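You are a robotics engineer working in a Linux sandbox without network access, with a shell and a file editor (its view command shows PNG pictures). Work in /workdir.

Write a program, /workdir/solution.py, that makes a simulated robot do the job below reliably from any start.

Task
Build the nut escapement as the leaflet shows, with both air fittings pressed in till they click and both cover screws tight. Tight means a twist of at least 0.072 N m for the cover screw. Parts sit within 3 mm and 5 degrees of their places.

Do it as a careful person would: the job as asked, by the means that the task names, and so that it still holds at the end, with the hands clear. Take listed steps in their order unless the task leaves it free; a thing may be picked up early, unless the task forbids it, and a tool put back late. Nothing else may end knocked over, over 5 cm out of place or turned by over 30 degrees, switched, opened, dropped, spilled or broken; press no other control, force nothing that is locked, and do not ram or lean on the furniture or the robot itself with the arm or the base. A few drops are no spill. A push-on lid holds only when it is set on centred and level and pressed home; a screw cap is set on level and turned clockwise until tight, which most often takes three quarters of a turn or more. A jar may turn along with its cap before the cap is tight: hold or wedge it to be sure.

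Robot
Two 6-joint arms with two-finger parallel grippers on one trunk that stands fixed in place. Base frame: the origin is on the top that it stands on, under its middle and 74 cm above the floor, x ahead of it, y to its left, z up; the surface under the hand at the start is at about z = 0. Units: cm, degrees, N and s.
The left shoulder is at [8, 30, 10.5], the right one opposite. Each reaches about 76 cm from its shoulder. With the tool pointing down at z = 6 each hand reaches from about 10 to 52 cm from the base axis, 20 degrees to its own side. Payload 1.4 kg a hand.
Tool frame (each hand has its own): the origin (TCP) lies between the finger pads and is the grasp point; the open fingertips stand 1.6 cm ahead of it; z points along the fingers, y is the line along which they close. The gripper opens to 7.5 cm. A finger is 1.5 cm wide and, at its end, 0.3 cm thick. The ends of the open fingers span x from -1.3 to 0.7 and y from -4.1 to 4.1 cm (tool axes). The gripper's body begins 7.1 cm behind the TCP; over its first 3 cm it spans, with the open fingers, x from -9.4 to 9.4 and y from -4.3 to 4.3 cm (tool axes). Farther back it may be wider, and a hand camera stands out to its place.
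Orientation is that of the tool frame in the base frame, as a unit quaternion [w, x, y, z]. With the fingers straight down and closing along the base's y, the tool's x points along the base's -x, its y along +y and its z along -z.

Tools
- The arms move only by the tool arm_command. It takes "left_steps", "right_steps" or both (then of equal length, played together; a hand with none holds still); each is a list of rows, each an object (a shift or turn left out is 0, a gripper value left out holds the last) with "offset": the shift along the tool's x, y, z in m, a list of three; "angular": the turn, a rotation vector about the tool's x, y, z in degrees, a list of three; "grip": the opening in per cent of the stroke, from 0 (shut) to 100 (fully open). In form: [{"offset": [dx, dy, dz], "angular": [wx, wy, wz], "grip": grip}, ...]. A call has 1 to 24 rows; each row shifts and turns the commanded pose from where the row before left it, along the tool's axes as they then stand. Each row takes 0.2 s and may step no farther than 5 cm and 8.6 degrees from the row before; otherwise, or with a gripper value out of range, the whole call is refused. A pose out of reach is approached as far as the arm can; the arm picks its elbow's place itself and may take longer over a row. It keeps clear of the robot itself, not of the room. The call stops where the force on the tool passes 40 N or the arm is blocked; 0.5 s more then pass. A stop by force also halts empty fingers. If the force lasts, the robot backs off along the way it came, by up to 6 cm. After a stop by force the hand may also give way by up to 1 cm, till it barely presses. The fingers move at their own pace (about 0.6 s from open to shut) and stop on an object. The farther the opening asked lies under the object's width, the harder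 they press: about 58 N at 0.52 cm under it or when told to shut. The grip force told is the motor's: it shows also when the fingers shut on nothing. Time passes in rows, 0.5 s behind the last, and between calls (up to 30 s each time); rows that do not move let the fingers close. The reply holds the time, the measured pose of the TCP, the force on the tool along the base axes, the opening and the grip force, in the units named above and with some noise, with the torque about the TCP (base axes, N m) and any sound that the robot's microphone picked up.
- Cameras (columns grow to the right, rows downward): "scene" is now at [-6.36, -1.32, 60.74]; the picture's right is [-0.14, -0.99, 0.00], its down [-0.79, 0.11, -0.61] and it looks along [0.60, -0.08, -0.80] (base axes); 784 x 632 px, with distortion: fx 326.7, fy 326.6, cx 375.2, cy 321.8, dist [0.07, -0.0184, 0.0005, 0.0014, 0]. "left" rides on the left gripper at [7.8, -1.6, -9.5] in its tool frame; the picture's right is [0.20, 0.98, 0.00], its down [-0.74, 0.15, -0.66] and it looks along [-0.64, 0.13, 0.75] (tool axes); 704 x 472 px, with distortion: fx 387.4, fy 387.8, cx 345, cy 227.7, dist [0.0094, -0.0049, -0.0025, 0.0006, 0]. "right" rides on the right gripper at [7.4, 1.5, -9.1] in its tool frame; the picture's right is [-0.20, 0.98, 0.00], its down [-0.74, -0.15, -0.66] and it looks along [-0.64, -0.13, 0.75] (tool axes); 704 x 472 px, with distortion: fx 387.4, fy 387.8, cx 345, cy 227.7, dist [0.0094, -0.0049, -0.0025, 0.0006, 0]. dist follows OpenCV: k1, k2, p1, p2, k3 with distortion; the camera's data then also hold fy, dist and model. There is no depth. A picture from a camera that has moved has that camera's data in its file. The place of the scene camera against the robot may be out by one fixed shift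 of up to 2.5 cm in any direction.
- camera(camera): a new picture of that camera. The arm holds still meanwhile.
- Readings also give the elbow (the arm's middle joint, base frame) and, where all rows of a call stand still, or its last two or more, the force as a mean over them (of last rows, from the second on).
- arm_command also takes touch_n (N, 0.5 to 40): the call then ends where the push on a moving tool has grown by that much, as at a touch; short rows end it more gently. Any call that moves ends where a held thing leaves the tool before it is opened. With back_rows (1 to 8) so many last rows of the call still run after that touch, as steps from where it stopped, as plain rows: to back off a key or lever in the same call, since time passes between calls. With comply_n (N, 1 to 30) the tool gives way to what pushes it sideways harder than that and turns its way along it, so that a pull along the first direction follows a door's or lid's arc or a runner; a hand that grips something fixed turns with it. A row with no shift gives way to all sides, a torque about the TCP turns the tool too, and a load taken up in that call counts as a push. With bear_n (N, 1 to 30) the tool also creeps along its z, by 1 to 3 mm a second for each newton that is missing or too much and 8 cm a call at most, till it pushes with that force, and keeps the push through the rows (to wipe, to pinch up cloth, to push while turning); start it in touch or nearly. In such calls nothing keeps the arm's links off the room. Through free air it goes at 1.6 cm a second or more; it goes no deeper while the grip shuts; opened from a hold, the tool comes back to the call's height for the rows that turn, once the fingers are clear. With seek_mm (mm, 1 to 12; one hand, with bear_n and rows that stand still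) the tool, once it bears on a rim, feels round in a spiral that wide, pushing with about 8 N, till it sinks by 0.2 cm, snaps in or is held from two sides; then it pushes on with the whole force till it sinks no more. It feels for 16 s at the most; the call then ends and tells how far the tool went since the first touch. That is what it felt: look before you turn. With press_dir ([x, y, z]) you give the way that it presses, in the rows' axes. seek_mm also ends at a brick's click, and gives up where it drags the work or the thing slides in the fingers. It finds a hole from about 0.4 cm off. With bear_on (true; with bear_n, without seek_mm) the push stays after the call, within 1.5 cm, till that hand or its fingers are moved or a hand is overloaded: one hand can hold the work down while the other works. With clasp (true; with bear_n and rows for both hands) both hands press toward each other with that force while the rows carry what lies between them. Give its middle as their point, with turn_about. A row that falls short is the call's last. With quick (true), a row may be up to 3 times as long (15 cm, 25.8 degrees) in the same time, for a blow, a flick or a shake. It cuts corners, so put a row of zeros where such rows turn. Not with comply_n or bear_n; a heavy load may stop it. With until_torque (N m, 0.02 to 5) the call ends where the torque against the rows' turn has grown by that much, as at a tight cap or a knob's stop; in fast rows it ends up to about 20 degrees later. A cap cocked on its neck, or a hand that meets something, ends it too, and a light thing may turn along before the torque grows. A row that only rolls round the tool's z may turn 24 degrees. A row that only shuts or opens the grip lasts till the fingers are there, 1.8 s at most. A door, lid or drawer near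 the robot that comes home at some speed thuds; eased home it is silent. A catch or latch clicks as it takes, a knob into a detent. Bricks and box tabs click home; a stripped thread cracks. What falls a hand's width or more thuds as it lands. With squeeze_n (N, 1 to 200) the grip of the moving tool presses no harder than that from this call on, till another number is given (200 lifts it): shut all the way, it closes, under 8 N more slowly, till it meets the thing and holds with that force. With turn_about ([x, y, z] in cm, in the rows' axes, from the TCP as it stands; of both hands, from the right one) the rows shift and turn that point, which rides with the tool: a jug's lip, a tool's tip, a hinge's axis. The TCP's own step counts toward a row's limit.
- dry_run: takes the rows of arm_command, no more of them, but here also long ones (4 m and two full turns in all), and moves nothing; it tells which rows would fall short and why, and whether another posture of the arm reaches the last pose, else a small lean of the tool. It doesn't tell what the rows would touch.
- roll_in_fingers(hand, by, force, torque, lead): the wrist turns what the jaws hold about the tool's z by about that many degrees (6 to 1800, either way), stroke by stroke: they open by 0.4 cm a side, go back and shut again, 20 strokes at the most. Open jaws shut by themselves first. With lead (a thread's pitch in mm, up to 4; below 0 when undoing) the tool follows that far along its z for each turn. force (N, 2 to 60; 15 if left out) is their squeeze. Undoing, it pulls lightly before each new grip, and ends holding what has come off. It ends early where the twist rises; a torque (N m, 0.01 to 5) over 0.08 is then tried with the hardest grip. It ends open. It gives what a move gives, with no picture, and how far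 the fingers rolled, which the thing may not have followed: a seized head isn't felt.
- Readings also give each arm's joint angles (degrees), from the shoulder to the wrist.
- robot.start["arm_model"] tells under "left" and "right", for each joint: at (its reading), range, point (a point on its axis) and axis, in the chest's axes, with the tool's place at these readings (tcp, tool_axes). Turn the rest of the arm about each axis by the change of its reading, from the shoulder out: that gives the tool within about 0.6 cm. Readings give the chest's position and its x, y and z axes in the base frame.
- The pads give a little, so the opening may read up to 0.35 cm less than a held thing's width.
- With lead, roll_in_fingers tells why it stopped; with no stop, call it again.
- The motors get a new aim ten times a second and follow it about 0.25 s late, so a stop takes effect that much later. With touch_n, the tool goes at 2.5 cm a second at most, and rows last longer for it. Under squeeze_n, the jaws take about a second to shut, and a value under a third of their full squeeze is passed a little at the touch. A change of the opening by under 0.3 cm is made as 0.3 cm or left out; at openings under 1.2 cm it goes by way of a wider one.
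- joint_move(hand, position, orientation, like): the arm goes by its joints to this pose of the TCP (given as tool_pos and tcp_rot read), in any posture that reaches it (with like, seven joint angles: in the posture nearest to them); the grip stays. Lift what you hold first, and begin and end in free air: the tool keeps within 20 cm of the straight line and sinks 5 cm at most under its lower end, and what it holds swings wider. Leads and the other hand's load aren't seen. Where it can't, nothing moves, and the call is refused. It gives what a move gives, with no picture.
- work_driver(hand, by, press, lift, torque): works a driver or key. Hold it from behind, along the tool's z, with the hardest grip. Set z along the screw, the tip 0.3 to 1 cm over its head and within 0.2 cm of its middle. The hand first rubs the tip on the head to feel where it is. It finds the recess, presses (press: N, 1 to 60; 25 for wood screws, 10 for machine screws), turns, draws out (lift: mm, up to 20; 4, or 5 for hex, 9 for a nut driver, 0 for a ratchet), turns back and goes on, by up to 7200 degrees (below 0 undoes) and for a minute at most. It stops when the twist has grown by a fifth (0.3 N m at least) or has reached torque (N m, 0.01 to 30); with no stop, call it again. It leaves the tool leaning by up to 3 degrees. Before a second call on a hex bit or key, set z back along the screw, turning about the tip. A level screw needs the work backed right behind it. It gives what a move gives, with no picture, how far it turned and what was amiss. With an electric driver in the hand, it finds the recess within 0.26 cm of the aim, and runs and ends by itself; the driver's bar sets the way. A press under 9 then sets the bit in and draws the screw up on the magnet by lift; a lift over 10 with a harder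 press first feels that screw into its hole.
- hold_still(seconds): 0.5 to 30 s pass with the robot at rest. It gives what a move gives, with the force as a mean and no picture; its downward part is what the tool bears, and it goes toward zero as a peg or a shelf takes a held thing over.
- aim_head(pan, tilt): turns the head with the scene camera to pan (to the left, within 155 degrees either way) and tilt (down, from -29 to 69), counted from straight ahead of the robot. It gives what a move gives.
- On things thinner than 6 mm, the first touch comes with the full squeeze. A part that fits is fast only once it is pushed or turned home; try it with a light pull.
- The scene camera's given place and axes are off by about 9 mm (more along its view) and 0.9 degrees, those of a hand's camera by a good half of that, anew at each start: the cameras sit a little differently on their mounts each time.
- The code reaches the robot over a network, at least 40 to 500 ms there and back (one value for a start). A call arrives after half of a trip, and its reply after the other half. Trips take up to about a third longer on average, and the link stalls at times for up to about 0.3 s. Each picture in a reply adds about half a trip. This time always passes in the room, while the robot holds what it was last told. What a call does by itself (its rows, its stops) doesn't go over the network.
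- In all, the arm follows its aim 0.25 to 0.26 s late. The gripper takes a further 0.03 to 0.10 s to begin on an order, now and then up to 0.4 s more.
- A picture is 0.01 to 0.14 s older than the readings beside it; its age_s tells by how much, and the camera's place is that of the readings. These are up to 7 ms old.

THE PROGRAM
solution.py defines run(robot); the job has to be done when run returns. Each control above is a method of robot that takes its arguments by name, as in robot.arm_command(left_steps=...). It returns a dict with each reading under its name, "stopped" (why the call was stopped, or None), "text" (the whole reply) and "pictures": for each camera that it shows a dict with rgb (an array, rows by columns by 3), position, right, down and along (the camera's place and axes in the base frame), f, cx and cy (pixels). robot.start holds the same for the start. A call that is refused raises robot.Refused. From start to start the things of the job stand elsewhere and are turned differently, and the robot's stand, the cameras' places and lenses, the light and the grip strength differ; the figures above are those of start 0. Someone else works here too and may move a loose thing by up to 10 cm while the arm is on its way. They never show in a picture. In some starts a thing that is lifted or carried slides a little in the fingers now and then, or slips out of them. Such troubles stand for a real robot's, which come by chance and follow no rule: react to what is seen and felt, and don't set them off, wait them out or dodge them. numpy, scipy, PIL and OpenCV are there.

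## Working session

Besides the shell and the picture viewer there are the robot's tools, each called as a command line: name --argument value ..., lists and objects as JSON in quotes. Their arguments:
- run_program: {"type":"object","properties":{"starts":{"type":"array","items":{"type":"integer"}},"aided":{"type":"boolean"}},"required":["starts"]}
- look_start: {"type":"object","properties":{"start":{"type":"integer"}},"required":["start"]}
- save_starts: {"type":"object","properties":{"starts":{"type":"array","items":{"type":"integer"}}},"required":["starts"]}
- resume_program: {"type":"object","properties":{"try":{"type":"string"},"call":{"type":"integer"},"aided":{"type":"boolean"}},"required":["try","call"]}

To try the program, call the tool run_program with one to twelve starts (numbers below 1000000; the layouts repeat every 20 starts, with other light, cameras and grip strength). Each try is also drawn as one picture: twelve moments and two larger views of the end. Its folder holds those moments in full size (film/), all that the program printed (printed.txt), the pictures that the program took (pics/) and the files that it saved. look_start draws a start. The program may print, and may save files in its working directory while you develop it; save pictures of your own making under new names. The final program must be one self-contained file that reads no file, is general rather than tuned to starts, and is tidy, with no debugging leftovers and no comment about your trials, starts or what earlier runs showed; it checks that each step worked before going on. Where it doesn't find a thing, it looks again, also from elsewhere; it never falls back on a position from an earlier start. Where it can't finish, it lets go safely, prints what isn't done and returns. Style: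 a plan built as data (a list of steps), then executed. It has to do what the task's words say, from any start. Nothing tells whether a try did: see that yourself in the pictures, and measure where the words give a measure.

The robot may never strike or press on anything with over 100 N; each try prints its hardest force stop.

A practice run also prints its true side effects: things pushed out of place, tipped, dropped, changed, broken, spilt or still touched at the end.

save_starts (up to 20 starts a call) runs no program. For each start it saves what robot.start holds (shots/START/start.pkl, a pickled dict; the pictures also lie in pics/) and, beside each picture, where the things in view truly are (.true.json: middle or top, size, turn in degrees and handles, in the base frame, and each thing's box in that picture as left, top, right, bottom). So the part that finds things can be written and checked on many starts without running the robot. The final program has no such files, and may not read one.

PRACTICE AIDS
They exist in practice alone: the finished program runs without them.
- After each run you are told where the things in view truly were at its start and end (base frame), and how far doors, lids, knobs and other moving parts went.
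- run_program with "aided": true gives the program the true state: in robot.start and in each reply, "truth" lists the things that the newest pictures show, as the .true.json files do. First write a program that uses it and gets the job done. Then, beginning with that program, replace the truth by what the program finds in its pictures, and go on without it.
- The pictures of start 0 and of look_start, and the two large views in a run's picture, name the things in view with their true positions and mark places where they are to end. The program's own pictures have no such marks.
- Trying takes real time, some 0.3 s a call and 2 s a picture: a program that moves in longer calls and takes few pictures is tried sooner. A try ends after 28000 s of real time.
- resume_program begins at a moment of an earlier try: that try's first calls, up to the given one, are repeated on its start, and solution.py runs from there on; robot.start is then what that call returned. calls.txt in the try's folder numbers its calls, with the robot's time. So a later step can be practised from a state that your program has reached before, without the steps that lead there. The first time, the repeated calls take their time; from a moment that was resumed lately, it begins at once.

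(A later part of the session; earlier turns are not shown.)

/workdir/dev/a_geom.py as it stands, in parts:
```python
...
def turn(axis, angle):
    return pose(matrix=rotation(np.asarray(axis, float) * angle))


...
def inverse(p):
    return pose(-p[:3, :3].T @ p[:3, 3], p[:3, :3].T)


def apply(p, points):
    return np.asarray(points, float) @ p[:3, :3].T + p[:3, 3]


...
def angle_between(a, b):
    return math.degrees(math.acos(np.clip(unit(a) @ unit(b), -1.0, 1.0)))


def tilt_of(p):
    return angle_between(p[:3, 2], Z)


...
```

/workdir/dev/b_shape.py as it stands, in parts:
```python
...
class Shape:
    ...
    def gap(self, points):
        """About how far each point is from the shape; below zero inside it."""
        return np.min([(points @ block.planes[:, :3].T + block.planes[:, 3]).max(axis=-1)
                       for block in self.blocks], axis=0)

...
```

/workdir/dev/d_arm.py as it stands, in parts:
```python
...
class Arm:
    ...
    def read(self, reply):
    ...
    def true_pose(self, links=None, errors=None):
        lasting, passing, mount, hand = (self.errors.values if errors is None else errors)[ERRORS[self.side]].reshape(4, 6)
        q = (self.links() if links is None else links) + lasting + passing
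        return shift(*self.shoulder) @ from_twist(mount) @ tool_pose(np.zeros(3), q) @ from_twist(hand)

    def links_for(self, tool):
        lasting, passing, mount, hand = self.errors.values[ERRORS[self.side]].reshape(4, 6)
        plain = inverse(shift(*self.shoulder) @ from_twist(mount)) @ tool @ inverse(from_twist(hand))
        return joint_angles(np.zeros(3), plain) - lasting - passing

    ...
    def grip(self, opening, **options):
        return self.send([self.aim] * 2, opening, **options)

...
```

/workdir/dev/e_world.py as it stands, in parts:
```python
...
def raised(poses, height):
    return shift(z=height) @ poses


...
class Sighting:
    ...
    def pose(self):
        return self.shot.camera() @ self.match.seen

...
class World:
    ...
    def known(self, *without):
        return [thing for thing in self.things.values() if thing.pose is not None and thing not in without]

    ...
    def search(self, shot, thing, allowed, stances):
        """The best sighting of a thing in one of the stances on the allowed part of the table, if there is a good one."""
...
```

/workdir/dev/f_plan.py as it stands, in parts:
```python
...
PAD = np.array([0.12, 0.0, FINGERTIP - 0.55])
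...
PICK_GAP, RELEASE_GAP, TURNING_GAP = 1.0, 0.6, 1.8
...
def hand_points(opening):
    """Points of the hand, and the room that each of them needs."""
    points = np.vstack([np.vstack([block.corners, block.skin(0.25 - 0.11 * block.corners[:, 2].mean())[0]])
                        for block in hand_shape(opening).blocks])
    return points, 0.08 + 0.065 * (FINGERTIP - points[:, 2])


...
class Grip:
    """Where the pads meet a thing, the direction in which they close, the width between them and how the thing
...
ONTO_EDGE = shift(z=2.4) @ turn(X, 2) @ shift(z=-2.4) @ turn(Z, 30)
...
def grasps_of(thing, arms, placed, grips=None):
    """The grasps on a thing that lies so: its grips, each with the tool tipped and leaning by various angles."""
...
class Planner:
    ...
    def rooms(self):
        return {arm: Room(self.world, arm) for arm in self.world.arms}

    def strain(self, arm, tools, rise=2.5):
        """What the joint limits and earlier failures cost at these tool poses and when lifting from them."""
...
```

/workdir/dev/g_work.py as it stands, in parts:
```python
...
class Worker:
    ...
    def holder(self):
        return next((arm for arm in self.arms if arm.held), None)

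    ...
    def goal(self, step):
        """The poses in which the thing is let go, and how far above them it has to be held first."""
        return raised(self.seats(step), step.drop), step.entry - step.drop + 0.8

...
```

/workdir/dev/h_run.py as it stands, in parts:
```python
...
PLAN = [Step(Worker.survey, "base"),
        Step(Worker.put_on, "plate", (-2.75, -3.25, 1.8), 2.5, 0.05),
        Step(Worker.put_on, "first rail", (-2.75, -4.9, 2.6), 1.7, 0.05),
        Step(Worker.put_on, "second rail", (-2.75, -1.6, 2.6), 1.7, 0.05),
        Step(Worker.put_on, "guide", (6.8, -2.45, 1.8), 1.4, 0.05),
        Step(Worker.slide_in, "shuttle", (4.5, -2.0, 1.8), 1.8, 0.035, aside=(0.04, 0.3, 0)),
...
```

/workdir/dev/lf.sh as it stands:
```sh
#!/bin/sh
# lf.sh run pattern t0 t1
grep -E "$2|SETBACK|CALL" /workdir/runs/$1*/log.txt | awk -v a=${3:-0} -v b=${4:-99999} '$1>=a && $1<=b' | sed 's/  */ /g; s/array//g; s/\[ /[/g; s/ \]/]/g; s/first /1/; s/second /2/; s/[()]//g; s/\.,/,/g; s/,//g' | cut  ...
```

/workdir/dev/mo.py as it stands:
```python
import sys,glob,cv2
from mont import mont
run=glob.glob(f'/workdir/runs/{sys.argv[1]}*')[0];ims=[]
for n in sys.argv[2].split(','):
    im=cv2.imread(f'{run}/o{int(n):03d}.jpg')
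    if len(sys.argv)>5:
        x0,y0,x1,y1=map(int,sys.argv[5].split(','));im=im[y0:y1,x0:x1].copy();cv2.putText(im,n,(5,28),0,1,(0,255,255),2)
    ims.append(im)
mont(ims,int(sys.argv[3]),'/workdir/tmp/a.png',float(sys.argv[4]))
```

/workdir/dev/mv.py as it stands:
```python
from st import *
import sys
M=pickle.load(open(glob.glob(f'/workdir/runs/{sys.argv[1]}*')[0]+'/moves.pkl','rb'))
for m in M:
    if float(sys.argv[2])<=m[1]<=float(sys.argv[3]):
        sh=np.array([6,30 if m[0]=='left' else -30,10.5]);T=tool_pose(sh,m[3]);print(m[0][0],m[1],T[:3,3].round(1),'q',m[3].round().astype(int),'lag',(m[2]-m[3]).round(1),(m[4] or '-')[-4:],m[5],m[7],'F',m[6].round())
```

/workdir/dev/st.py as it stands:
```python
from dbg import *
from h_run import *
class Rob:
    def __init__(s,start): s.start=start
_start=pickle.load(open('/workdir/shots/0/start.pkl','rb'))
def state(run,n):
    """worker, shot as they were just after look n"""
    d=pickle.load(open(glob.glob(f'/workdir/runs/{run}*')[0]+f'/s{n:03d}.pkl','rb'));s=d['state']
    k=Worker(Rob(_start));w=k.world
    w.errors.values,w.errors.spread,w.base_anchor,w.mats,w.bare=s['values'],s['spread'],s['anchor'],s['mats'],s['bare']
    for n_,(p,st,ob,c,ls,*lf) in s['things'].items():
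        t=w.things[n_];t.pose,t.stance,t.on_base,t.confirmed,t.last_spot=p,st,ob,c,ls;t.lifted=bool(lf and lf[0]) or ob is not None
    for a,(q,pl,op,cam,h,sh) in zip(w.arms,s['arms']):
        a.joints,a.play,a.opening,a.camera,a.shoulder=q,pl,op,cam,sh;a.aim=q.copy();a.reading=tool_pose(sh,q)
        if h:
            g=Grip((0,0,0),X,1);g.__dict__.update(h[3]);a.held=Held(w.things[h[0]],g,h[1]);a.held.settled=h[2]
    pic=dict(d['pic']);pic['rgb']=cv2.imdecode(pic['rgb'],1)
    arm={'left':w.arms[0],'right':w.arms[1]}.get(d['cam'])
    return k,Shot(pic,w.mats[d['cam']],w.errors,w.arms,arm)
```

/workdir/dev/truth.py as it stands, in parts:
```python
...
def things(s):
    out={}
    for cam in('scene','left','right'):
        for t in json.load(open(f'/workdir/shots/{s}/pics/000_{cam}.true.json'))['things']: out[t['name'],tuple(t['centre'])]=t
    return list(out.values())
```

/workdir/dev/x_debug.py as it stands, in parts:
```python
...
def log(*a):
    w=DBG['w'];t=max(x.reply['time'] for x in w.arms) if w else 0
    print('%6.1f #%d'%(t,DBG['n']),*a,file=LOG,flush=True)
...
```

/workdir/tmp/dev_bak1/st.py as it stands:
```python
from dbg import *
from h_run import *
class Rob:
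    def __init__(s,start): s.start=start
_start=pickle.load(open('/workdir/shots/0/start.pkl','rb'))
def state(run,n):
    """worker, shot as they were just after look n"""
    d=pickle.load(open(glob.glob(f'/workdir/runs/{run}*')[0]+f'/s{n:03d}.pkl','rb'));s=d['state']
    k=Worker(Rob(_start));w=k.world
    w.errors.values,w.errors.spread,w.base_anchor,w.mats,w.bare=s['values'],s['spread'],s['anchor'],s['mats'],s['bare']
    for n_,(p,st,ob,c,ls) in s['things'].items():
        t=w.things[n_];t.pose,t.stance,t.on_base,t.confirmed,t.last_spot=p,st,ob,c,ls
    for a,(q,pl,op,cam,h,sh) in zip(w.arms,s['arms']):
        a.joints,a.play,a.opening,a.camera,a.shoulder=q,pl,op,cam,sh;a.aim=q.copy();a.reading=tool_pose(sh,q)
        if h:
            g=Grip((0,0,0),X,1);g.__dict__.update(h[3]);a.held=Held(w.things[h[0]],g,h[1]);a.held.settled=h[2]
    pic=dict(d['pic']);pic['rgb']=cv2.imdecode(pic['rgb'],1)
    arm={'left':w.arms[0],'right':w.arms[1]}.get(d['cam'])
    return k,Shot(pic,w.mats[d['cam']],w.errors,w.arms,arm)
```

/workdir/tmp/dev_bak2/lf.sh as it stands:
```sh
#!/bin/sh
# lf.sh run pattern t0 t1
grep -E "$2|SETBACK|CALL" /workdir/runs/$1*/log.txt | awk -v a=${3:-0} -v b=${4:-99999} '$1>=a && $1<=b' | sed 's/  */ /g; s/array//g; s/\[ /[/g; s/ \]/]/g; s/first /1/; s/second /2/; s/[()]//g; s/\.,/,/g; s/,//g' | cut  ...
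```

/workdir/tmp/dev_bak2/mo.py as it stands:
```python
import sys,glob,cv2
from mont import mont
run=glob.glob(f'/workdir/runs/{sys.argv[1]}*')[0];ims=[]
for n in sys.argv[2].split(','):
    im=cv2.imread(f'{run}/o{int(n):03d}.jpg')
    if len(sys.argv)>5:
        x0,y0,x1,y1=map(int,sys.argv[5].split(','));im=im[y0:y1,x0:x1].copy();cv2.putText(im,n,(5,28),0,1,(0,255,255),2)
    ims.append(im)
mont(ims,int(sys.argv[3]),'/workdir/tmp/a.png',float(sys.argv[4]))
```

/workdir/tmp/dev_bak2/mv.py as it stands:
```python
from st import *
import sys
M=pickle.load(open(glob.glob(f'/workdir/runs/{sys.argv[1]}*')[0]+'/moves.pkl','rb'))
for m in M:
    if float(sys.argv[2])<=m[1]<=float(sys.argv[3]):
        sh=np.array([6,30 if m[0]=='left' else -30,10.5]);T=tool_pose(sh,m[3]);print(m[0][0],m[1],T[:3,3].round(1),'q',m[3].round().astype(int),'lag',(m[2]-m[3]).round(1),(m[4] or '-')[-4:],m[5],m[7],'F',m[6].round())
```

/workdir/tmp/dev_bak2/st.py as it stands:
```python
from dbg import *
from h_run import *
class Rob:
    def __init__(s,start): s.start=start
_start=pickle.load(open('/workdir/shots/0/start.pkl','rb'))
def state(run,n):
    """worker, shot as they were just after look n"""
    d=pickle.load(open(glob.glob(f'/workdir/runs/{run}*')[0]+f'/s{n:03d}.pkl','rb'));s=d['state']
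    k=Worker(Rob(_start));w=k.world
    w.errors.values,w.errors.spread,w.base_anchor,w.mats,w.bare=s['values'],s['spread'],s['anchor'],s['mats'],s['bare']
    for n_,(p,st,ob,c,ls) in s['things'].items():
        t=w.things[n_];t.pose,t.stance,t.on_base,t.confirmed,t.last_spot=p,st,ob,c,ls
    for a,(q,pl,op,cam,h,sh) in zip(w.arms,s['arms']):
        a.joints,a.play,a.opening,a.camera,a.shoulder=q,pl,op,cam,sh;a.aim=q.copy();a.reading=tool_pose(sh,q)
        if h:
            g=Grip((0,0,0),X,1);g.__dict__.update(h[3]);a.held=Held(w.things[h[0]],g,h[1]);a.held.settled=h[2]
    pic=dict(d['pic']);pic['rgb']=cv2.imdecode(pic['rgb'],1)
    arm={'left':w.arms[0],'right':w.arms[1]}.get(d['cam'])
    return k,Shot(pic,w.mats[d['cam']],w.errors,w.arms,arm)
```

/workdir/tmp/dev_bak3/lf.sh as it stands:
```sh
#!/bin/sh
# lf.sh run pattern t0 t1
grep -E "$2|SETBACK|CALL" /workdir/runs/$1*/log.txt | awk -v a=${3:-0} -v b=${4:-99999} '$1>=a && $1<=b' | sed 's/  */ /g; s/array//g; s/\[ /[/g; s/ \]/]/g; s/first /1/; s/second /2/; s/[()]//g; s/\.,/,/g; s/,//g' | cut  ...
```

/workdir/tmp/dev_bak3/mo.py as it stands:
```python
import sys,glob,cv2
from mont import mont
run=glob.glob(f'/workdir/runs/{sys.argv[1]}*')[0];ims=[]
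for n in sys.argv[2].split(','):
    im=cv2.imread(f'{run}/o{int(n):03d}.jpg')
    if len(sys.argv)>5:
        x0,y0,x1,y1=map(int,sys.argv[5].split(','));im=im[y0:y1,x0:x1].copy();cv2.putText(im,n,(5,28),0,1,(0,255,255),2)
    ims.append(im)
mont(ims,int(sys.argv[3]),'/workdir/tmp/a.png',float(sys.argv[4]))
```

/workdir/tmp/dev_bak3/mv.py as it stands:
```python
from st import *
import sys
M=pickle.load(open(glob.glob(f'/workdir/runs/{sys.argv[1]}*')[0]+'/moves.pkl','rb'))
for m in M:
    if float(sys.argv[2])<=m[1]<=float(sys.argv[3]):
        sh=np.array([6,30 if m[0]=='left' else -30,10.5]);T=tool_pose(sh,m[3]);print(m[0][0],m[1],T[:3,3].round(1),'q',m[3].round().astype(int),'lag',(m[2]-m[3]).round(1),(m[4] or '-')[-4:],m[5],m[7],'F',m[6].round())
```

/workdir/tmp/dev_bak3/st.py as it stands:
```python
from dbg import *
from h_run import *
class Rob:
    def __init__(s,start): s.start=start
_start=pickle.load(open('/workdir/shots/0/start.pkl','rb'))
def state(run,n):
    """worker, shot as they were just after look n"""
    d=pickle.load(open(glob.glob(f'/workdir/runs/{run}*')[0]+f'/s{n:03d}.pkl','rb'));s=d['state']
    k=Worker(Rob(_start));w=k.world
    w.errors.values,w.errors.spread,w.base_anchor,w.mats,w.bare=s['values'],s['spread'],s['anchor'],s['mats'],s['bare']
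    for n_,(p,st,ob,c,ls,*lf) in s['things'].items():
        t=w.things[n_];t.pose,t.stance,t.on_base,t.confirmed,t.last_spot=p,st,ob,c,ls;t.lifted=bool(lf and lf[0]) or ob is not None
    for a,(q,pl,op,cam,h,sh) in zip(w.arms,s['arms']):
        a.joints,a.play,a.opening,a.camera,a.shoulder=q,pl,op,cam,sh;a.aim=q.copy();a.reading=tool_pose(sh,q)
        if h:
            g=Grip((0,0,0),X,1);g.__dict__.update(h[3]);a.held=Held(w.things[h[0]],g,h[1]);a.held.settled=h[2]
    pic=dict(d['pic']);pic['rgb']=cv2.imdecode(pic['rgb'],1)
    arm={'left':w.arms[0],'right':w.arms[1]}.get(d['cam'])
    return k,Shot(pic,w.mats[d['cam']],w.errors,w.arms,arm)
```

```bash
cd /workdir/dev; cat > t61.py <<'E'
from st import *
import sys,f_plan
run,n,name=sys.argv[1],int(sys.argv[2]),sys.argv[3]
k,sh=state(run,n);w=k.world;P=k.planner
step=next(s for s in PLAN if s.thing==name);th=w.things[name]
seats,rise=k.goal(step);rooms=P.rooms();rest=th.stable[0]
seats=np.array([seats[0]@turn(Z,a) for a in range(0,360,5)])
f_plan.TIPS=(30,35,40,45,50,-30,-35,-40,-45,-50)
grips=[Grip((0,0,h),X,1.28,0,ONTO_EDGE) for h in (1.6,1.9,2.1)]
def limit(room,tool,opening):
    local,needs=hand_points(round(opening,1));p=apply(tool,local);best=(9,'')
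    for t in room.things:
        if t is th: continue
        g=t.shape.gap(apply(inverse(t.pose),p))/needs;i=g.argmin();best=min(best,(g[i],t.name,local[i].round(1).tolist()))
    return best
for gr in grasps_of(th,w.arms,rest,grips):
  if gr.square:
    tools=seats@gr.holding;c=P.strain(gr.arm,tools,rise);ok=np.flatnonzero(c<math.inf)
    if not len(ok): continue
    local,needs=hand_points(2.3);tab=(apply(rest@gr.tool,local)[:,2]/needs).min()
    L=[limit(rooms[gr.arm],tools[i],gr.grip.width+RELEASE_GAP) for i in ok];b=int(np.argmax([l[0] for l in L]))
    print(gr.arm.side[0],gr.grip.point[2],'tilt %.0f'%tilt_of(rest@gr.tool@turn(X,180)),'tab %.1f'%tab,'sight %.1f'%(tools[0]@gr.arm.camera)[2,2],'yaw',ok[0]*5,' '.join('%.1f'%l[0] for l in L),L[b][1:])
E
python3 t61.py 027_start48 58 "second fitting" 2>&1 | cut -c1-200
```

```text
l 1.6 tilt 30 tab 1.4 sight 0.2 yaw 85 -1.9 -1.1 -1.7 -1.2 -1.7 -1.9 -0.7 -0.4 -0.5 -0.6 -0.6 -0.8 -0.8 -0.8 -0.8 -0.8 -1.2 -1.7 -1.6 -1.5 -1.6 ('base', [10.2, -2.1, -8.6])
r 1.6 tilt 30 tab 1.4 sight 0.2 yaw 170 -1.7 -1.6 -1.5 -1.6 ('first fitting', [0.8, -1.4, -0.9])
l 1.6 tilt 35 tab 1.4 sight 0.1 yaw 85 -0.5 -0.2 -0.6 -0.4 -0.7 -0.6 -0.1 0.3 0.3 0.3 -0.4 -0.2 -0.4 -0.3 -0.4 -0.6 -1.1 -1.3 -1.0 -1.0 -1.0 -0.9 -0.6 -0.2 0.3 0.3 0.2 -0.6 -0.9 -1.0 -1.0 -1.0 -1.3 ('
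r 1.6 tilt 35 tab 1.4 sight 0.1 yaw 165 -1.1 -1.3 -1.0 -1.0 -1.0 -0.9 -0.6 -0.2 0.3 0.3 0.2 -0.6 -0.9 -1.0 -1.0 -1.0 -1.3 -1.3 -0.8 -0.4 0.2 0.3 0.1 0.1 0.1 0.2 0.2 0.1 0.1 -0.1 -0.1 -0.1 -0.1 -0.1 -0
l 1.6 tilt 40 tab 0.6 sight 0.0 yaw 85 0.2 0.2 0.2 0.2 0.2 0.2 0.2 0.2 0.2 0.2 0.2 0.1 -0.1 0.1 -0.1 -0.6 -1.1 -1.3 -1.0 -0.8 -0.8 -0.7 -0.7 -0.2 0.2 0.2 0.2 -0.6 -0.7 -0.8 -0.8 -0.8 -1.2 -1.3 ('cylin
r 1.6 tilt 40 tab 0.6 sight -0.0 yaw 165 -1.1 -1.3 -1.0 -0.8 -0.8 -0.7 -0.7 -0.2 0.2 0.2 0.2 -0.6 -0.7 -0.8 -0.8 -0.8 -1.2 -1.3 -0.8 -0.4 0.2 0.2 0.2 0.2 0.2 0.2 0.2 0.2 0.2 0.2 0.2 0.2 0.2 0.2 0.2 ('
l 1.6 tilt 45 tab -1.1 sight -0.1 yaw 85 0.3 0.3 0.3 0.3 0.3 0.3 0.3 0.3 0.3 0.3 0.3 0.3 0.3 0.3 -0.2 -0.8 -0.8 -1.0 -0.8 -0.7 -0.7 -0.7 -0.6 0.1 0.3 0.3 0.3 -0.2 -0.7 -0.7 -0.7 -0.8 -0.8 -0.8 ('cylin
r 1.6 tilt 45 tab -1.1 sight -0.1 yaw 165 -0.8 -1.0 -0.8 -0.7 -0.7 -0.7 -0.6 0.1 0.3 0.3 0.3 -0.2 -0.7 -0.7 -0.7 -0.8 -0.8 -0.8 -0.8 -0.5 0.2 0.3 0.3 0.3 0.3 0.3 0.3 0.3 0.3 0.3 0.3 0.3 0.3 0.3 0.3 0.
l 1.6 tilt 50 tab -2.9 sight -0.2 yaw 80 0.4 0.4 0.4 0.4 0.4 0.4 0.4 0.4 0.4 0.4 0.4 0.4 0.4 0.4 0.4 -0.1 -0.8 -0.9 -0.9 -0.9 -0.6 -0.6 -0.5 -0.1 0.4 0.4 0.4 0.4 0.0 -0.5 -0.6 -0.6 -0.8 -0.9 -0.9 ('cy
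r 1.6 tilt 50 tab -2.9 sight -0.2 yaw 160 -0.8 -0.9 -0.9 -0.9 -0.6 -0.6 -0.5 -0.1 0.4 0.4 0.4 0.4 0.0 -0.5 -0.6 -0.6 -0.8 -0.9 -0.9 -0.9 -0.4 0.2 0.4 0.4 0.4 0.4 0.4 0.4 0.4 0.4 0.4 0.4 0.4 0.4 0.4 0.
l 1.6 tilt 30 tab 1.4 sight -0.9 yaw 85 -1.4 -2.1 -1.8 -1.4 -1.9 ('driver', [-9.4, 0.6, -7.4])
r 1.6 tilt 30 tab 1.4 sight -0.9 yaw 170 -2.0 -2.1 -2.0 -1.9 ('first fitting', [-1.1, 0.9, -0.8])
l 1.6 tilt 35 tab 1.4 sight -1.0 yaw 85 -1.3 -1.5 -1.3 -1.5 -1.3 -1.6 -1.5 -2.4 -1.5 -2.0 -2.2 ('driver', [-9.4, -2.4, -6.6])
r 1.6 tilt 35 tab 1.4 sight -1.0 yaw 165 -1.3 -1.9 -2.3 -1.4 -2.0 -2.0 -1.6 -0.6 -1.1 -1.1 -1.1 -1.3 -1.3 -1.3 ('holder', [-9.4, 4.6, -6.6])
l 1.6 tilt 40 tab 1.4 sight -1.0 yaw 80 -0.2 -0.4 0.1 -0.4 -0.1 0.1 -1.6 -1.6 -2.4 -1.5 -2.0 -2.1 -1.6 ('driver', [-9.4, -2.4, -6.6])
r 1.6 tilt 40 tab 1.4 sight -1.0 yaw 165 -1.3 -2.0 -2.3 -1.6 -2.0 -2.0 -1.0 0.2 0.2 0.3 0.3 0.2 0.1 0.3 -0.1 ('cylinder', [-1.0, -1.2, 0.8])
l 1.6 tilt 45 tab 0.7 sight -1.0 yaw 80 0.4 0.4 0.4 0.4 0.4 0.4 0.4 -0.5 -0.7 -1.6 -2.4 -1.7 -2.2 -2.2 -1.5 ('cylinder', [-0.5, 1.2, 1.4])
r 1.6 tilt 45 tab 0.7 sight -1.0 yaw 165 -1.3 -2.1 -2.3 -1.7 -2.3 -2.0 -1.0 0.4 0.4 0.2 0.4 -0.1 0.1 -0.2 0.1 ('cylinder', [-0.5, -0.9, 1.4])
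l 1.6 tilt 50 tab -0.9 sight -1.0 yaw 80 0.5 0.5 0.5 0.5 0.5 0.5 0.5 0.1 -0.7 -1.6 -2.5 -2.1 -2.5 -2.3 -1.5 ('cylinder', [-0.5, 0.9, 1.4])
r 1.6 tilt 50 tab -0.9 sight -1.0 yaw 160 -0.8 -1.3 -2.1 -2.5 -2.0 -2.3 -2.0 -1.1 0.5 0.5 0.5 0.5 0.5 0.5 0.5 0.5 ('cylinder', [-0.5, -0.9, 1.4])
l 1.9 tilt 30 tab 1.4 sight 0.2 yaw 85 -1.7 -1.0 -1.4 -1.3 -1.5 -1.7 -0.7 -0.1 -0.2 -0.2 -0.4 -0.4 -0.4 -0.5 -0.4 -0.8 -1.1 -1.3 -1.0 -0.8 -0.8 ('base', [10.6, -3.2, -9.1])
r 1.9 tilt 30 tab 1.4 sight 0.2 yaw 170 -1.3 -1.0 -0.8 -0.8 ('first fitting', [0.6, -0.9, -1.0])
l 1.9 tilt 35 tab 1.4 sight 0.1 yaw 85 -0.1 0.1 -0.2 -0.1 -0.3 -0.2 0.1 1.2 1.2 0.8 -0.5 -0.4 -0.4 -0.3 -0.6 -0.6 -0.9 -0.9 -0.9 -0.7 -0.7 -0.7 -0.7 -0.1 0.6 1.0 0.2 -0.5 -0.7 -0.7 -0.7 -0.9 -0.9 ('dr
r 1.9 tilt 35 tab 1.4 sight 0.1 yaw 170 -0.9 -0.9 -0.7 -0.7 -0.7 -0.7 -0.1 0.6 1.0 0.2 -0.5 -0.7 -0.7 -0.7 -0.9 -0.9 -0.9 -0.9 -0.3 0.3 0.9 0.5 0.5 0.5 0.5 0.5 0.5 0.4 0.2 0.2 0.2 0.3 0.2 0.2 ('first 
l 1.9 tilt 40 tab 0.6 sight 0.0 yaw 85 1.3 1.6 1.3 1.5 1.2 1.4 1.5 2.2 2.3 1.0 0.2 0.1 -0.0 0.1 -0.1 -0.6 -0.8 -0.8 -0.8 -0.8 -0.7 -0.7 -0.5 0.1 0.7 1.0 0.4 -0.2 -0.7 -0.7 -0.7 -0.8 -0.8 -0.8 ('second
r 1.9 tilt 40 tab 0.6 sight -0.0 yaw 165 -0.8 -0.8 -0.8 -0.8 -0.7 -0.7 -0.5 0.1 0.7 1.0 0.4 -0.2 -0.7 -0.7 -0.7 -0.8 -0.8 -0.8 -0.8 -0.4 0.3 1.0 1.5 1.8 2.1 2.1 2.1 2.1 1.9 0.6 0.4 0.5 0.7 0.7 0.3 ('s
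l 1.9 tilt 45 tab -1.1 sight -0.1 yaw 85 2.9 3.2 2.9 3.1 2.8 2.9 3.1 3.2 2.6 2.0 1.6 1.5 1.1 0.6 -0.0 -0.5 -0.6 -0.6 -0.6 -0.4 -0.3 -0.0 -0.0 0.4 1.0 1.2 0.6 0.1 -0.0 -0.1 -0.4 -0.6 -0.6 -0.6 ('first 
r 1.9 tilt 45 tab -1.1 sight -0.1 yaw 165 -0.6 -0.6 -0.6 -0.4 -0.3 -0.0 -0.0 0.4 1.0 1.2 0.6 0.1 -0.0 -0.1 -0.4 -0.6 -0.6 -0.6 -0.6 -0.3 0.4 0.9 1.5 2.0 2.2 2.8 3.1 3.5 2.3 1.5 1.5 1.5 1.5 1.5 1.5 1.5
l 1.9 tilt 50 tab -2.9 sight -0.2 yaw 80 4.0 4.0 3.9 3.5 3.6 3.8 3.7 3.3 3.1 2.9 2.5 2.0 1.7 1.3 0.5 -0.1 -0.6 -0.9 -0.8 -0.7 -0.0 0.0 0.3 0.7 0.8 1.2 1.6 1.0 0.7 0.6 0.1 -0.0 -0.6 -0.7 -0.9 ('cylinde
r 1.9 tilt 50 tab -2.9 sight -0.2 yaw 160 -0.6 -0.9 -0.8 -0.7 -0.0 0.0 0.3 0.7 0.8 1.2 1.6 1.0 0.7 0.6 0.1 -0.0 -0.6 -0.7 -0.9 -0.8 -0.3 0.3 1.0 1.5 1.9 2.3 2.6 3.0 3.3 3.1 3.1 3.1 3.1 3.1 3.1 3.1 3.1
l 1.9 tilt 30 tab 1.4 sight -0.9 yaw 85 -1.4 -1.8 -1.8 -1.5 -2.1 ('driver', [-9.4, 0.6, -7.4])
r 1.9 tilt 30 tab 1.4 sight -0.9 yaw 170 -1.9 -2.3 -1.5 -2.0 ('first fitting', [-1.5, 1.5, -0.3])
l 1.9 tilt 35 tab 1.4 sight -1.0 yaw 85 -1.3 -1.1 -1.3 -1.2 -1.0 -1.6 -1.6 -2.4 -1.6 -2.2 -2.2 ('driver', [-9.4, -2.4, -6.6])
r 1.9 tilt 35 tab 1.4 sight -1.0 yaw 170 -1.9 -2.4 -1.7 -2.0 -2.0 -1.4 -0.6 -0.6 -0.6 -0.6 -0.8 -0.8 -0.8 ('holder', [-9.4, 4.6, -6.6])
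l 1.9 tilt 40 tab 1.4 sight -1.0 yaw 85 0.1 0.5 0.1 0.4 0.5 -1.0 -1.6 -2.1 -1.9 -2.4 -2.3 -1.5 ('driver', [-9.4, -1.0, -6.4])
r 1.9 tilt 40 tab 1.4 sight -1.0 yaw 165 -1.3 -2.0 -2.4 -1.9 -2.1 -1.9 -1.0 1.1 0.4 0.3 0.4 0.2 0.1 0.3 -0.1 ('holder', [-9.4, 4.6, -6.6])
l 1.9 tilt 45 tab 0.7 sight -1.0 yaw 80 1.9 1.8 2.2 1.8 2.0 2.2 2.2 -0.4 -0.7 -1.5 -2.4 -2.4 -2.6 -2.2 -1.5 ('driver', [-9.4, -4.6, -6.6])
r 1.9 tilt 45 tab 0.7 sight -1.0 yaw 165 -1.2 -2.1 -2.7 -2.2 -2.6 -1.9 -1.0 2.2 0.8 0.2 0.4 0.1 0.1 0.3 0.1 ('second screw', [-8.7, 4.5, -6.6])
l 1.9 tilt 50 tab -0.9 sight -1.0 yaw 80 3.6 3.5 3.8 3.5 3.7 3.8 3.8 0.1 -0.7 -1.6 -2.5 -2.5 -2.5 -2.3 -1.5 ('driver', [-9.4, 1.0, -6.4])
r 1.9 tilt 50 tab -0.9 sight -1.0 yaw 160 -0.7 -1.3 -2.1 -2.5 -2.0 -2.8 -2.0 -1.1 2.6 1.8 1.8 1.7 1.6 1.6 1.6 1.6 ('second screw', [-8.7, 4.5, -6.6])
l 2.1 tilt 30 tab 1.4 sight 0.2 yaw 90 -0.9 -1.3 -1.1 -1.4 -1.4 -0.5 0.1 0.1 0.1 -0.5 -0.5 -0.5 -0.5 -0.5 -0.6 -0.7 -0.7 -0.7 -0.8 -0.8 ('base', [10.6, -3.2, -9.1])
r 2.1 tilt 30 tab 1.4 sight 0.2 yaw 170 -0.7 -0.7 -0.8 -0.8 ('first fitting', [0.6, -1.5, -0.8])
l 2.1 tilt 35 tab 1.4 sight 0.1 yaw 85 0.0 0.3 0.0 0.2 -0.1 0.1 0.2 1.3 1.4 0.8 -0.4 -0.6 -0.6 -0.5 -0.6 -0.6 -0.8 -0.7 -0.6 -0.6 -0.6 -0.5 -0.4 0.0 0.7 1.0 0.3 -0.3 -0.5 -0.5 -0.7 -0.6 -0.6 ('base', 
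r 2.1 tilt 35 tab 1.4 sight 0.1 yaw 170 -0.7 -0.6 -0.6 -0.6 -0.5 -0.4 0.0 0.7 1.0 0.3 -0.3 -0.5 -0.5 -0.7 -0.6 -0.6 -0.8 -0.7 -0.3 0.4 1.1 0.7 0.7 0.7 0.7 0.7 0.7 0.5 0.5 0.4 0.4 0.3 0.4 0.2 ('first f
l 2.1 tilt 40 tab 0.6 sight 0.0 yaw 85 1.6 1.9 1.5 1.8 1.5 1.6 1.7 2.3 2.3 1.1 0.3 0.3 0.2 0.1 -0.1 -0.7 -1.0 -1.0 -1.0 -0.4 -0.4 -0.2 0.2 0.3 0.9 1.2 0.6 0.2 0.1 -0.4 -0.4 -1.0 -1.0 -1.0 ('second rai
r 2.1 tilt 40 tab 0.6 sight -0.0 yaw 165 -1.0 -1.0 -1.0 -0.4 -0.4 -0.2 0.2 0.3 0.9 1.2 0.6 0.2 0.1 -0.4 -0.4 -1.0 -1.0 -1.0 -0.8 -0.3 0.4 1.0 1.5 2.1 2.4 2.4 2.4 2.1 2.1 0.6 0.4 0.5 0.9 0.7 0.3 ('stan
l 2.1 tilt 45 tab -1.1 sight -0.1 yaw 85 3.1 3.4 3.1 3.3 3.0 3.2 3.3 3.5 2.7 2.0 1.9 1.8 1.3 0.6 0.0 -0.7 -0.7 -0.8 -0.6 -0.3 0.0 0.3 0.7 0.8 1.2 1.4 1.0 0.8 0.3 0.3 -0.1 -0.5 -0.8 -0.8 ('first fittin
r 2.1 tilt 45 tab -1.1 sight -0.1 yaw 165 -0.7 -0.8 -0.6 -0.3 0.0 0.3 0.7 0.8 1.2 1.4 1.0 0.8 0.3 0.3 -0.1 -0.5 -0.8 -0.8 -0.7 -0.3 0.4 1.0 1.6 2.0 2.5 3.0 3.5 3.6 2.3 1.7 1.7 1.8 1.7 1.7 1.7 ('first 
l 2.1 tilt 50 tab -2.9 sight -0.2 yaw 80 4.9 4.6 4.6 4.4 4.3 3.9 3.8 3.7 3.6 3.2 2.8 2.3 1.8 1.3 0.8 -0.1 -0.1 -0.2 -0.2 -0.2 -0.0 0.3 0.9 0.9 1.5 1.6 1.8 1.5 1.1 0.9 0.6 0.1 -0.1 -0.2 -0.2 ('driver',
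r 2.1 tilt 50 tab -2.9 sight -0.2 yaw 160 -0.1 -0.2 -0.2 -0.2 -0.0 0.3 0.9 0.9 1.5 1.6 1.8 1.5 1.1 0.9 0.6 0.1 -0.1 -0.2 -0.2 -0.2 -0.1 0.5 1.0 1.6 2.0 2.5 2.9 3.3 3.6 3.4 3.4 3.4 3.4 3.4 3.4 3.4 3.4 
l 2.1 tilt 30 tab 1.4 sight -0.9 yaw 85 -1.4 -1.6 -1.6 -1.4 -1.9 ('driver', [-9.4, 0.6, -7.4])
r 2.1 tilt 30 tab 1.4 sight -0.9 yaw 170 -1.9 -2.6 -1.6 -2.1 ('first fitting', [-1.7, 1.5, -0.2])
l 2.1 tilt 35 tab 1.4 sight -1.0 yaw 85 -1.2 -0.8 -1.2 -0.9 -0.7 -1.6 -1.6 -2.1 -1.9 -2.2 -2.5 ('driver', [-9.4, -2.4, -6.6])
r 2.1 tilt 35 tab 1.4 sight -1.0 yaw 170 -2.0 -2.6 -2.0 -1.9 -2.0 -1.4 -0.2 -0.2 -0.2 -0.3 -0.4 -0.4 -0.4 ('holder', [-9.4, 4.6, -6.6])
l 2.1 tilt 40 tab 1.4 sight -1.0 yaw 85 0.4 0.9 0.4 0.7 0.9 -0.9 -1.5 -2.1 -2.3 -2.6 -2.3 -1.5 ('driver', [-9.4, -1.0, -6.4])
r 2.1 tilt 40 tab 1.4 sight -1.0 yaw 165 -1.3 -2.0 -3.0 -2.5 -2.3 -1.8 -1.0 1.5 0.4 0.1 0.4 0.2 -0.0 0.3 -0.0 ('holder', [-9.4, 4.6, -6.6])
l 2.1 tilt 45 tab 0.7 sight -1.0 yaw 80 2.2 2.1 2.5 2.1 2.3 2.5 2.6 -0.1 -0.7 -1.5 -2.4 -2.4 -2.6 -2.2 -1.5 ('driver', [-9.4, -4.6, -6.6])
r 2.1 tilt 45 tab 0.7 sight -1.0 yaw 165 -1.2 -2.1 -2.7 -2.2 -2.6 -1.9 -1.0 2.2 0.8 0.4 0.4 0.3 0.2 0.6 0.2 ('second screw', [-8.7, 4.5, -6.6])
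l 2.1 tilt 50 tab -0.9 sight -1.0 yaw 80 3.9 3.8 4.1 3.8 4.0 4.1 4.2 0.1 -0.7 -1.6 -2.3 -2.5 -2.5 -1.9 -1.5 ('driver', [-9.4, -4.6, -6.6])
r 2.1 tilt 50 tab -0.9 sight -1.0 yaw 165 -1.3 -1.8 -2.5 -2.0 -2.8 -1.9 -1.1 2.7 2.2 2.2 2.1 2.0 2.0 2.0 2.0 ('second screw', [-9.4, 4.6, -6.6])
```

```bash
cd /workdir/dev; cat > t62.py <<'E'
from st import *
import sys
run=sys.argv[1]
for n in map(int,sys.argv[2].split(',')):
  k,sh=state(run,n);w=k.world;a=k.holder();th=a.held.thing
  step=next(s for s in PLAN if s.thing==th.name);seats=k.seats(step);here=a.true_pose()@a.held.pose
  seat=max(seats,key=lambda e:np.trace(e[:3,:3].T@here[:3,:3]))
  for h in (0.6,0.0):
    tool=raised(seat,h)@inverse(a.held.pose);local,needs=hand_points(round(a.opening,1));p=apply(tool,local);out=[]
    for t in w.known():
      g=t.shape.gap(apply(inverse(t.pose),p));i=g.argmin();out.append((round(g[i],2),t.name,local[i].round(1).tolist()))
    print(n,h,a.side,'tilt %.0f'%tilt_of(tool@turn(X,180)),sorted(out)[:3],a.links_for(tool).round())
E
python3 t62.py 027_start58 127,131 | cut -c1-260; python3 mo.py 027_start58 127,129,131,133 2 0.4
```

```text
127 0.6 left tilt 56 [(np.float64(0.56), 'base', [-9.4, 0.6, -6.4]), (np.float64(0.62), 'cylinder', [-1.8, 1.0, -0.1]), (np.float64(1.04), 'first fitting', [0.6, 1.0, -0.1])] [ 10.  23. 117.  47.  58. -77.]
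127 0.0 left tilt 56 [(np.float64(-0.04), 'base', [-9.4, 0.6, -6.4]), (np.float64(0.09), 'cylinder', [-1.4, 0.5, 0.4]), (np.float64(1.03), 'first fitting', [0.6, 1.0, -0.1])] [ 10.  24. 117.  46.  58. -77.]
131 0.6 left tilt 57 [(np.float64(-0.56), 'driver', [-9.4, -4.6, -6.6]), (np.float64(0.52), 'base', [-9.3, 1.2, -6.4]), (np.float64(0.58), 'cylinder', [-1.9, -0.6, -0.3])] [  8.  38.  95.  74.  53. -52.]
131 0.0 left tilt 57 [(np.float64(-1.11), 'driver', [-9.4, -4.1, -7.3]), (np.float64(-0.08), 'base', [-9.4, 4.6, -6.6]), (np.float64(0.08), 'cylinder', [-1.4, 0.5, 0.4])] [  8.  39.  96.  73.  53. -52.]
```

View /workdir/tmp/a.png

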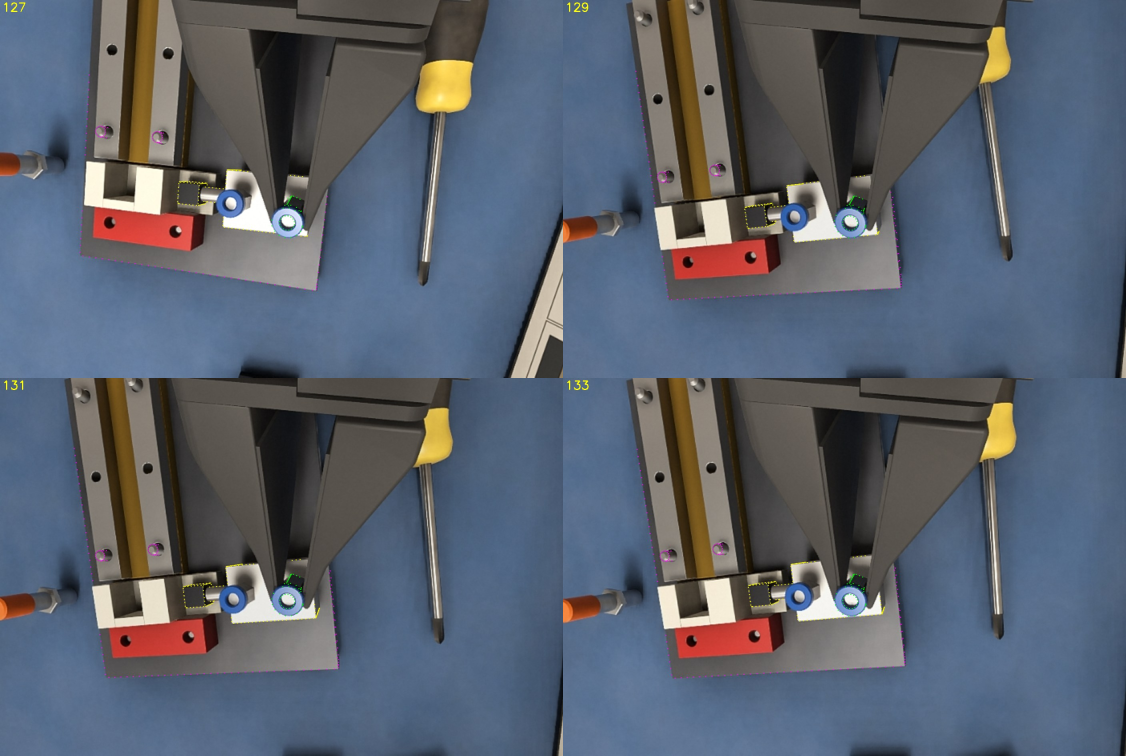

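```bash
cd /workdir/dev; sh lf.sh 027_start58 "." 1129 1200 190 | head -22; python3 mv.py 027_start58 1150 1166 | cut -c1-170 | head -14
```

```text
1129.6 #122 height -0.05 off [0.01 -0.06 0.06 0.07 0.02 -0.14] lag [-0.55 1.2 0.96 -0.9 -0.61 0.43] F [-0.2 1.4 6.1]
1129.6 #122 LET_GO
1135.9 #122 SWEEP
1139.7 #123 seen stand [37.43 -1.34 1.17] yaw -89 tilt 0 sup 0.94 in 0.93 out 0.95 vis 0.58 
1139.7 #123 seen 2fitting [33.87 -21.1 0.52] yaw -162 tilt 88 sup 0.80 in 0.84 out 1.00 vis 0.92 
1139.7 #123 SWEEP
1139.7 #123 plan 2fitting 'left' [0.  0.  1.9] 'tilt 40' [-60 44 74 20 10 10.] True None
1152.4 #123 CLOSE_ON
1154.7 #124 seen 2fitting [34.25 -21.31 0.7] yaw -166 tilt 88 sup 0.77 in 0.75 out 1.00 vis 1.00 
1158.2 #124 trim True 1 [0.05 0. -0.13 0.03 -0.21 0.19]
1163.0 #124 trim True 2 [0. 0.05 0.03 0.34 -0.1 -0.02]
1165.8 #124 closed True 1.04 1.28
1165.8 #124 ENTER
1177.9 #125 held 2fitting [0. 0. -0. 0. 0. 0.] sup 0.85 n 54 open 1.04 true err [0.06 0.04 -0.21] tilt 17.9/18
1177.9 #125 base [0.07 -0.04 -0.01 -0.06 -0.24 -0.1] sup 0.90 in 0.82 out 0.97 vis 0.21 n 121 sd [0.011 0.017 0.028]
1177.9 #125 host cylinder [4.5 4.73 1.8 0.1 0.11 0.94]
1184.3 #125 trim True 2 [-0.03 0. -0.11 0.2 -0.1 -0.4]
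1184.3 #126 held 2fitting [-0.01 0.05 -0.01 8.32 0.24 -5.42] sup 0.87 n 54 open 1.04 true err [0.08 -0.08 -0.11] tilt 10.6/11
1184.3 #126 base [0.02 -0.2 0.06 -0.42 -0.2 0.11] sup 0.92 in 0.84 out 0.97 vis 0.20 n 120 sd [0.011 0.017 0.026]
1184.3 #126 host cylinder [4.51 4.73 1.79 0.11 0.1 1.07]
1184.3 #126 trim False 0 [-0.19 0.01 -0.13 0.49 2.08 -9.91] bias [0.97 0.34 -0.67 0.15 0.72 0.67] fr [0.27 1.17 0.78 0.75 0.67 0.74]
1184.3 #127 held 2fitting [-0.01 0.05 -0.01 8.28 0.21 -5.4] sup 0.86 n 54 open 1.04 true err [0.09 0.05 -0.24] tilt 10.8/11
l 1150.7 [ 38.9 -14.3  11.1] q [-51  38  64  39  10   9] lag [-8.6  6.2 -5.2 -3.8  1.6  2.1] - 24 7.49 F [-6.  6. -3.]
l 1152.4 [ 32.3 -21.5   9.8] q [-61  43  59  37  11  10] lag [ 0.9  0.8 -0.1 -1.7  0.6  0.8] - 4 7.49 F [-4.  7. -1.]
l 1154.7 [ 33.2 -20.9   4.4] q [-60  43  71  24  10  10] lag [ 1.3  1.1  1.2 -1.7 -0.5  1. ] - 5 3.82 F [-1. -1.  1.]
l 1156.7 [ 33.9 -21.    4.2] q [-59  45  69  25  13  13] lag [ 1.2  1.1 -0.4  0.4  1.3  1.3] - 2 2.3 F [-4.  7. -0.]
l 1158.2 [ 33.7 -20.9   4.3] q [-59  45  69  25  13  14] lag [ 1.2 -0.7 -0.2 -0.2  0.8  1. ] - 3 2.3 F [-4.  4. -2.]
l 1160.0 [ 33.6 -21.2   3.1] q [-59  45  71  22  13  14] lag [ 0.6  1.3  1.1 -1.3 -0.5 -0.3] - 4 2.3 F [2. 0. 2.]
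l 1161.5 [ 33.4 -21.2   2.8] q [-59  45  71  22  13  13] lag [ 0.6  1.2  1.3 -1.4  0.7 -0.1] - 3 2.3 F [1. 0. 1.]
l 1163.0 [ 33.5 -21.1   2.7] q [-59  45  71  22  13  14] lag [ 0.6  1.2 -0.5  0.4 -0.6  1.2] - 3 2.3 F [-3.  4.  0.]
l 1164.5 [ 33.5 -21.1   2.7] q [-59  45  71  22  13  14] lag [ 0.7  1.2 -0.5  0.4 -0.5  0.9] - 2 1.04 F [-3.  5. -1.]
l 1165.8 [ 33.5 -21.2   2.7] q [-59  45  71  22  13  14] lag [ 0.7  1.1 -0.5  0.4 -0.5  0.9] - 2 1.04 F [-2.  5.  1.]
```

```bash
cd /workdir/dev; cat > t63.py <<'E'
from st import *
import sys,re
for d in sorted(glob.glob('/workdir/runs/027_*')):
  L=open(d+'/log.txt').read().split('\n');run=d.split('/')[-1];out=[];plan=None
  for l in L:
    m=re.search(r"plan (\w+) fitting \('(\w)\w+', array\(\[(.*?)\]\), 'tilt (\d+)'.*True",l)
    if m: plan=m.groups()
    m=re.search(r'#(\d+)   held \w+ fitting',l)
    if m and plan:
      k,sh=state(run,int(m.group(1)));h=sh.arm.held;T=inverse(h.settled)
      out.append('%s h%s t%s -> %.1f pad z %.2f o %.2f'%(plan[1],plan[2].split(',')[-1].strip(),plan[3],angle_between(T[:3,2],-Z),apply(T,PAD)[2],sh.arm.opening));plan=None
  print(run[-2:],' | '.join(out))
E
python3 t63.py
```

```text
43 l h1.9 t40 -> 50.2 pad z 2.05 o 1.08 | r h1.9 t30 -> 60.0 pad z 1.94 o 1.08
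45 r h1.9 t40 -> 49.8 pad z 1.81 o 1.05 | r h1.9 t40 -> 49.8 pad z 1.93 o 1.10
46 r h1.9 t40 -> 49.9 pad z 1.85 o 1.09 | r h1.9 t40 -> 50.0 pad z 1.89 o 1.07
48 r h1.9 t40 -> 49.8 pad z 1.88 o 1.05
49 r h1.9 t40 -> 50.1 pad z 1.86 o 1.03 | r h1.9 t40 -> 49.9 pad z 1.84 o 1.07
51 l h1.9 t40 -> 49.9 pad z 1.90 o 1.06 | l h1.9 t40 -> 50.0 pad z 1.90 o 1.08
52 r h1.9 t40 -> 49.8 pad z 1.84 o 1.06 | r h1.9 t40 -> 50.0 pad z 1.88 o 1.10
54 
56 r h1.9 t40 -> 49.7 pad z 1.85 o 1.09 | r h1.9 t40 -> 80.0 pad z 1.53 o 1.05 | r h1.9 t40 -> 50.3 pad z 2.00 o 1.09
57 r h1.9 t40 -> 50.0 pad z 1.88 o 1.08 | l h1.9 t40 -> 50.4 pad z 2.07 o 1.08
58 l h1.9 t40 -> 49.9 pad z 1.89 o 1.04 | l h1.9 t40 -> 49.7 pad z 1.85 o 1.04
61 r h1.9 t40 -> 50.0 pad z 1.88 o 1.07 | r h1.9 t40 -> 50.0 pad z 1.84 o 1.04
```

```bash
cd /workdir/dev; cat > t64.py <<'E'
from st import *
for n in (125,126,127,131):
  k,sh=state('027_start58',n);h=sh.arm.held
  print(n,angle_between(inverse(h.settled)[:3,2],-Z),angle_between(inverse(h.pose)[:3,2],-Z),h.pose[:3,2],h.settled[:3,2],tilt_of(sh.arm.true_pose()@turn(X,180)))
E
python3 t64.py; grep -E "held|closed|SITS|plan" ../runs/027_start56/log.txt | grep fitting | cut -c1-170 | sed 's/  */ /g' | head -24
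```

```text
125 49.69262327208805 49.69262327208805 [ 0.76  0.   -0.65] [ 0.76  0.   -0.65] 38.68908222264233
126 56.54200800476107 56.54200800476107 [ 0.83 -0.   -0.55] [ 0.83 -0.   -0.55] 45.63463025447181
127 56.54200800476107 56.255079307391554 [ 0.83 -0.   -0.56] [ 0.83 -0.   -0.55] 45.475128634160626
131 56.54200800476107 56.787800803270414 [ 0.84 -0.01 -0.55] [ 0.83 -0.   -0.55] 46.252851937301244
 485.2 #46 plan first fitting ('right', array([0. , 0. , 1.6]), 'tilt 10', array([ 80., 16., 108., 52., -12., -84.])) False [16.46 12.28 0.52]
 518.4 #48 held first fitting [-0.08 -0.03 -0.04 -1.17 2.03 0. ] sup 0.81 n 64 open 1.07 true err [-0.22 0.1 -0.08] tilt 87.5/88
 539.3 #49 plan first fitting ('right', array([0. , 0. , 1.9]), 'tilt 40', array([ 78., 10., 124., 4., 4., 6.])) True None
 571.0 #51 held first fitting [-0.01 -0.03 -0.01 3.55 0.27 -3.37] sup 0.89 n 54 open 1.09 true err [ 0.17 -0.09 -0.13] tilt 10.7/12
 574.6 #52 held first fitting [-0.01 -0.03 -0.01 2.41 0.43 -2.38] sup 0.90 n 54 open 1.09 true err [ 0.1 0.05 -0.06] tilt 11.2/12
 590.1 #53 SITS first fitting True [-0.03 -0.02 0. -0. -0.02 6.8 ] sup 0.91
 617.6 #55 SITS first fitting True [-0.04 0.01 0. 0. -0.06 -6.91] sup 0.90
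 620.0 #56 plan second fitting ('right', array([0. , 0. , 1.9]), 'tilt 40', array([ 24., -1., 138., 3., -9., -10.])) True None
 637.0 #59 plan second fitting ('right', array([0. , 0. , 1.6]), 'tilt 10', array([ 37., 32., 87., 54., -9., -48.])) False [ 47.34 -44.76 0.52]
 663.9 #61 held second fitting [ -0.06 -0.07 -0.02 -11.88 2.12 1.86] sup 0.85 n 71 open 1.05 true err [0.3 0.16 0.01] tilt 88.2/89
 676.2 #62 plan second fitting ('right', array([0. , 0. , 1.9]), 'tilt 40', array([-28., 17., 116., 13., -24., -33.])) True None
 699.7 #64 held second fitting [ 0.1 -0.07 -0.01 -3.28 -0.25 2.51] sup 0.91 n 50 open 1.09 true err [ 0.13 -0.08 -0.27] tilt 11.5/11
 708.6 #65 held second fitting [ 0.12 -0.08 -0. -3.98 0.32 3.12] sup 0.90 n 51 open 1.09 true err [ 0.17 0.03 -0.16] tilt 10.9/11
 720.5 #66 SITS second fitting True [ 0.02 0.03 -0.01 -0.07 0.08 5.96] sup 0.93
 745.7 #68 SITS second fitting True [-0.02 0.04 0. -0.08 -0.01 -1.06] sup 0.81
```

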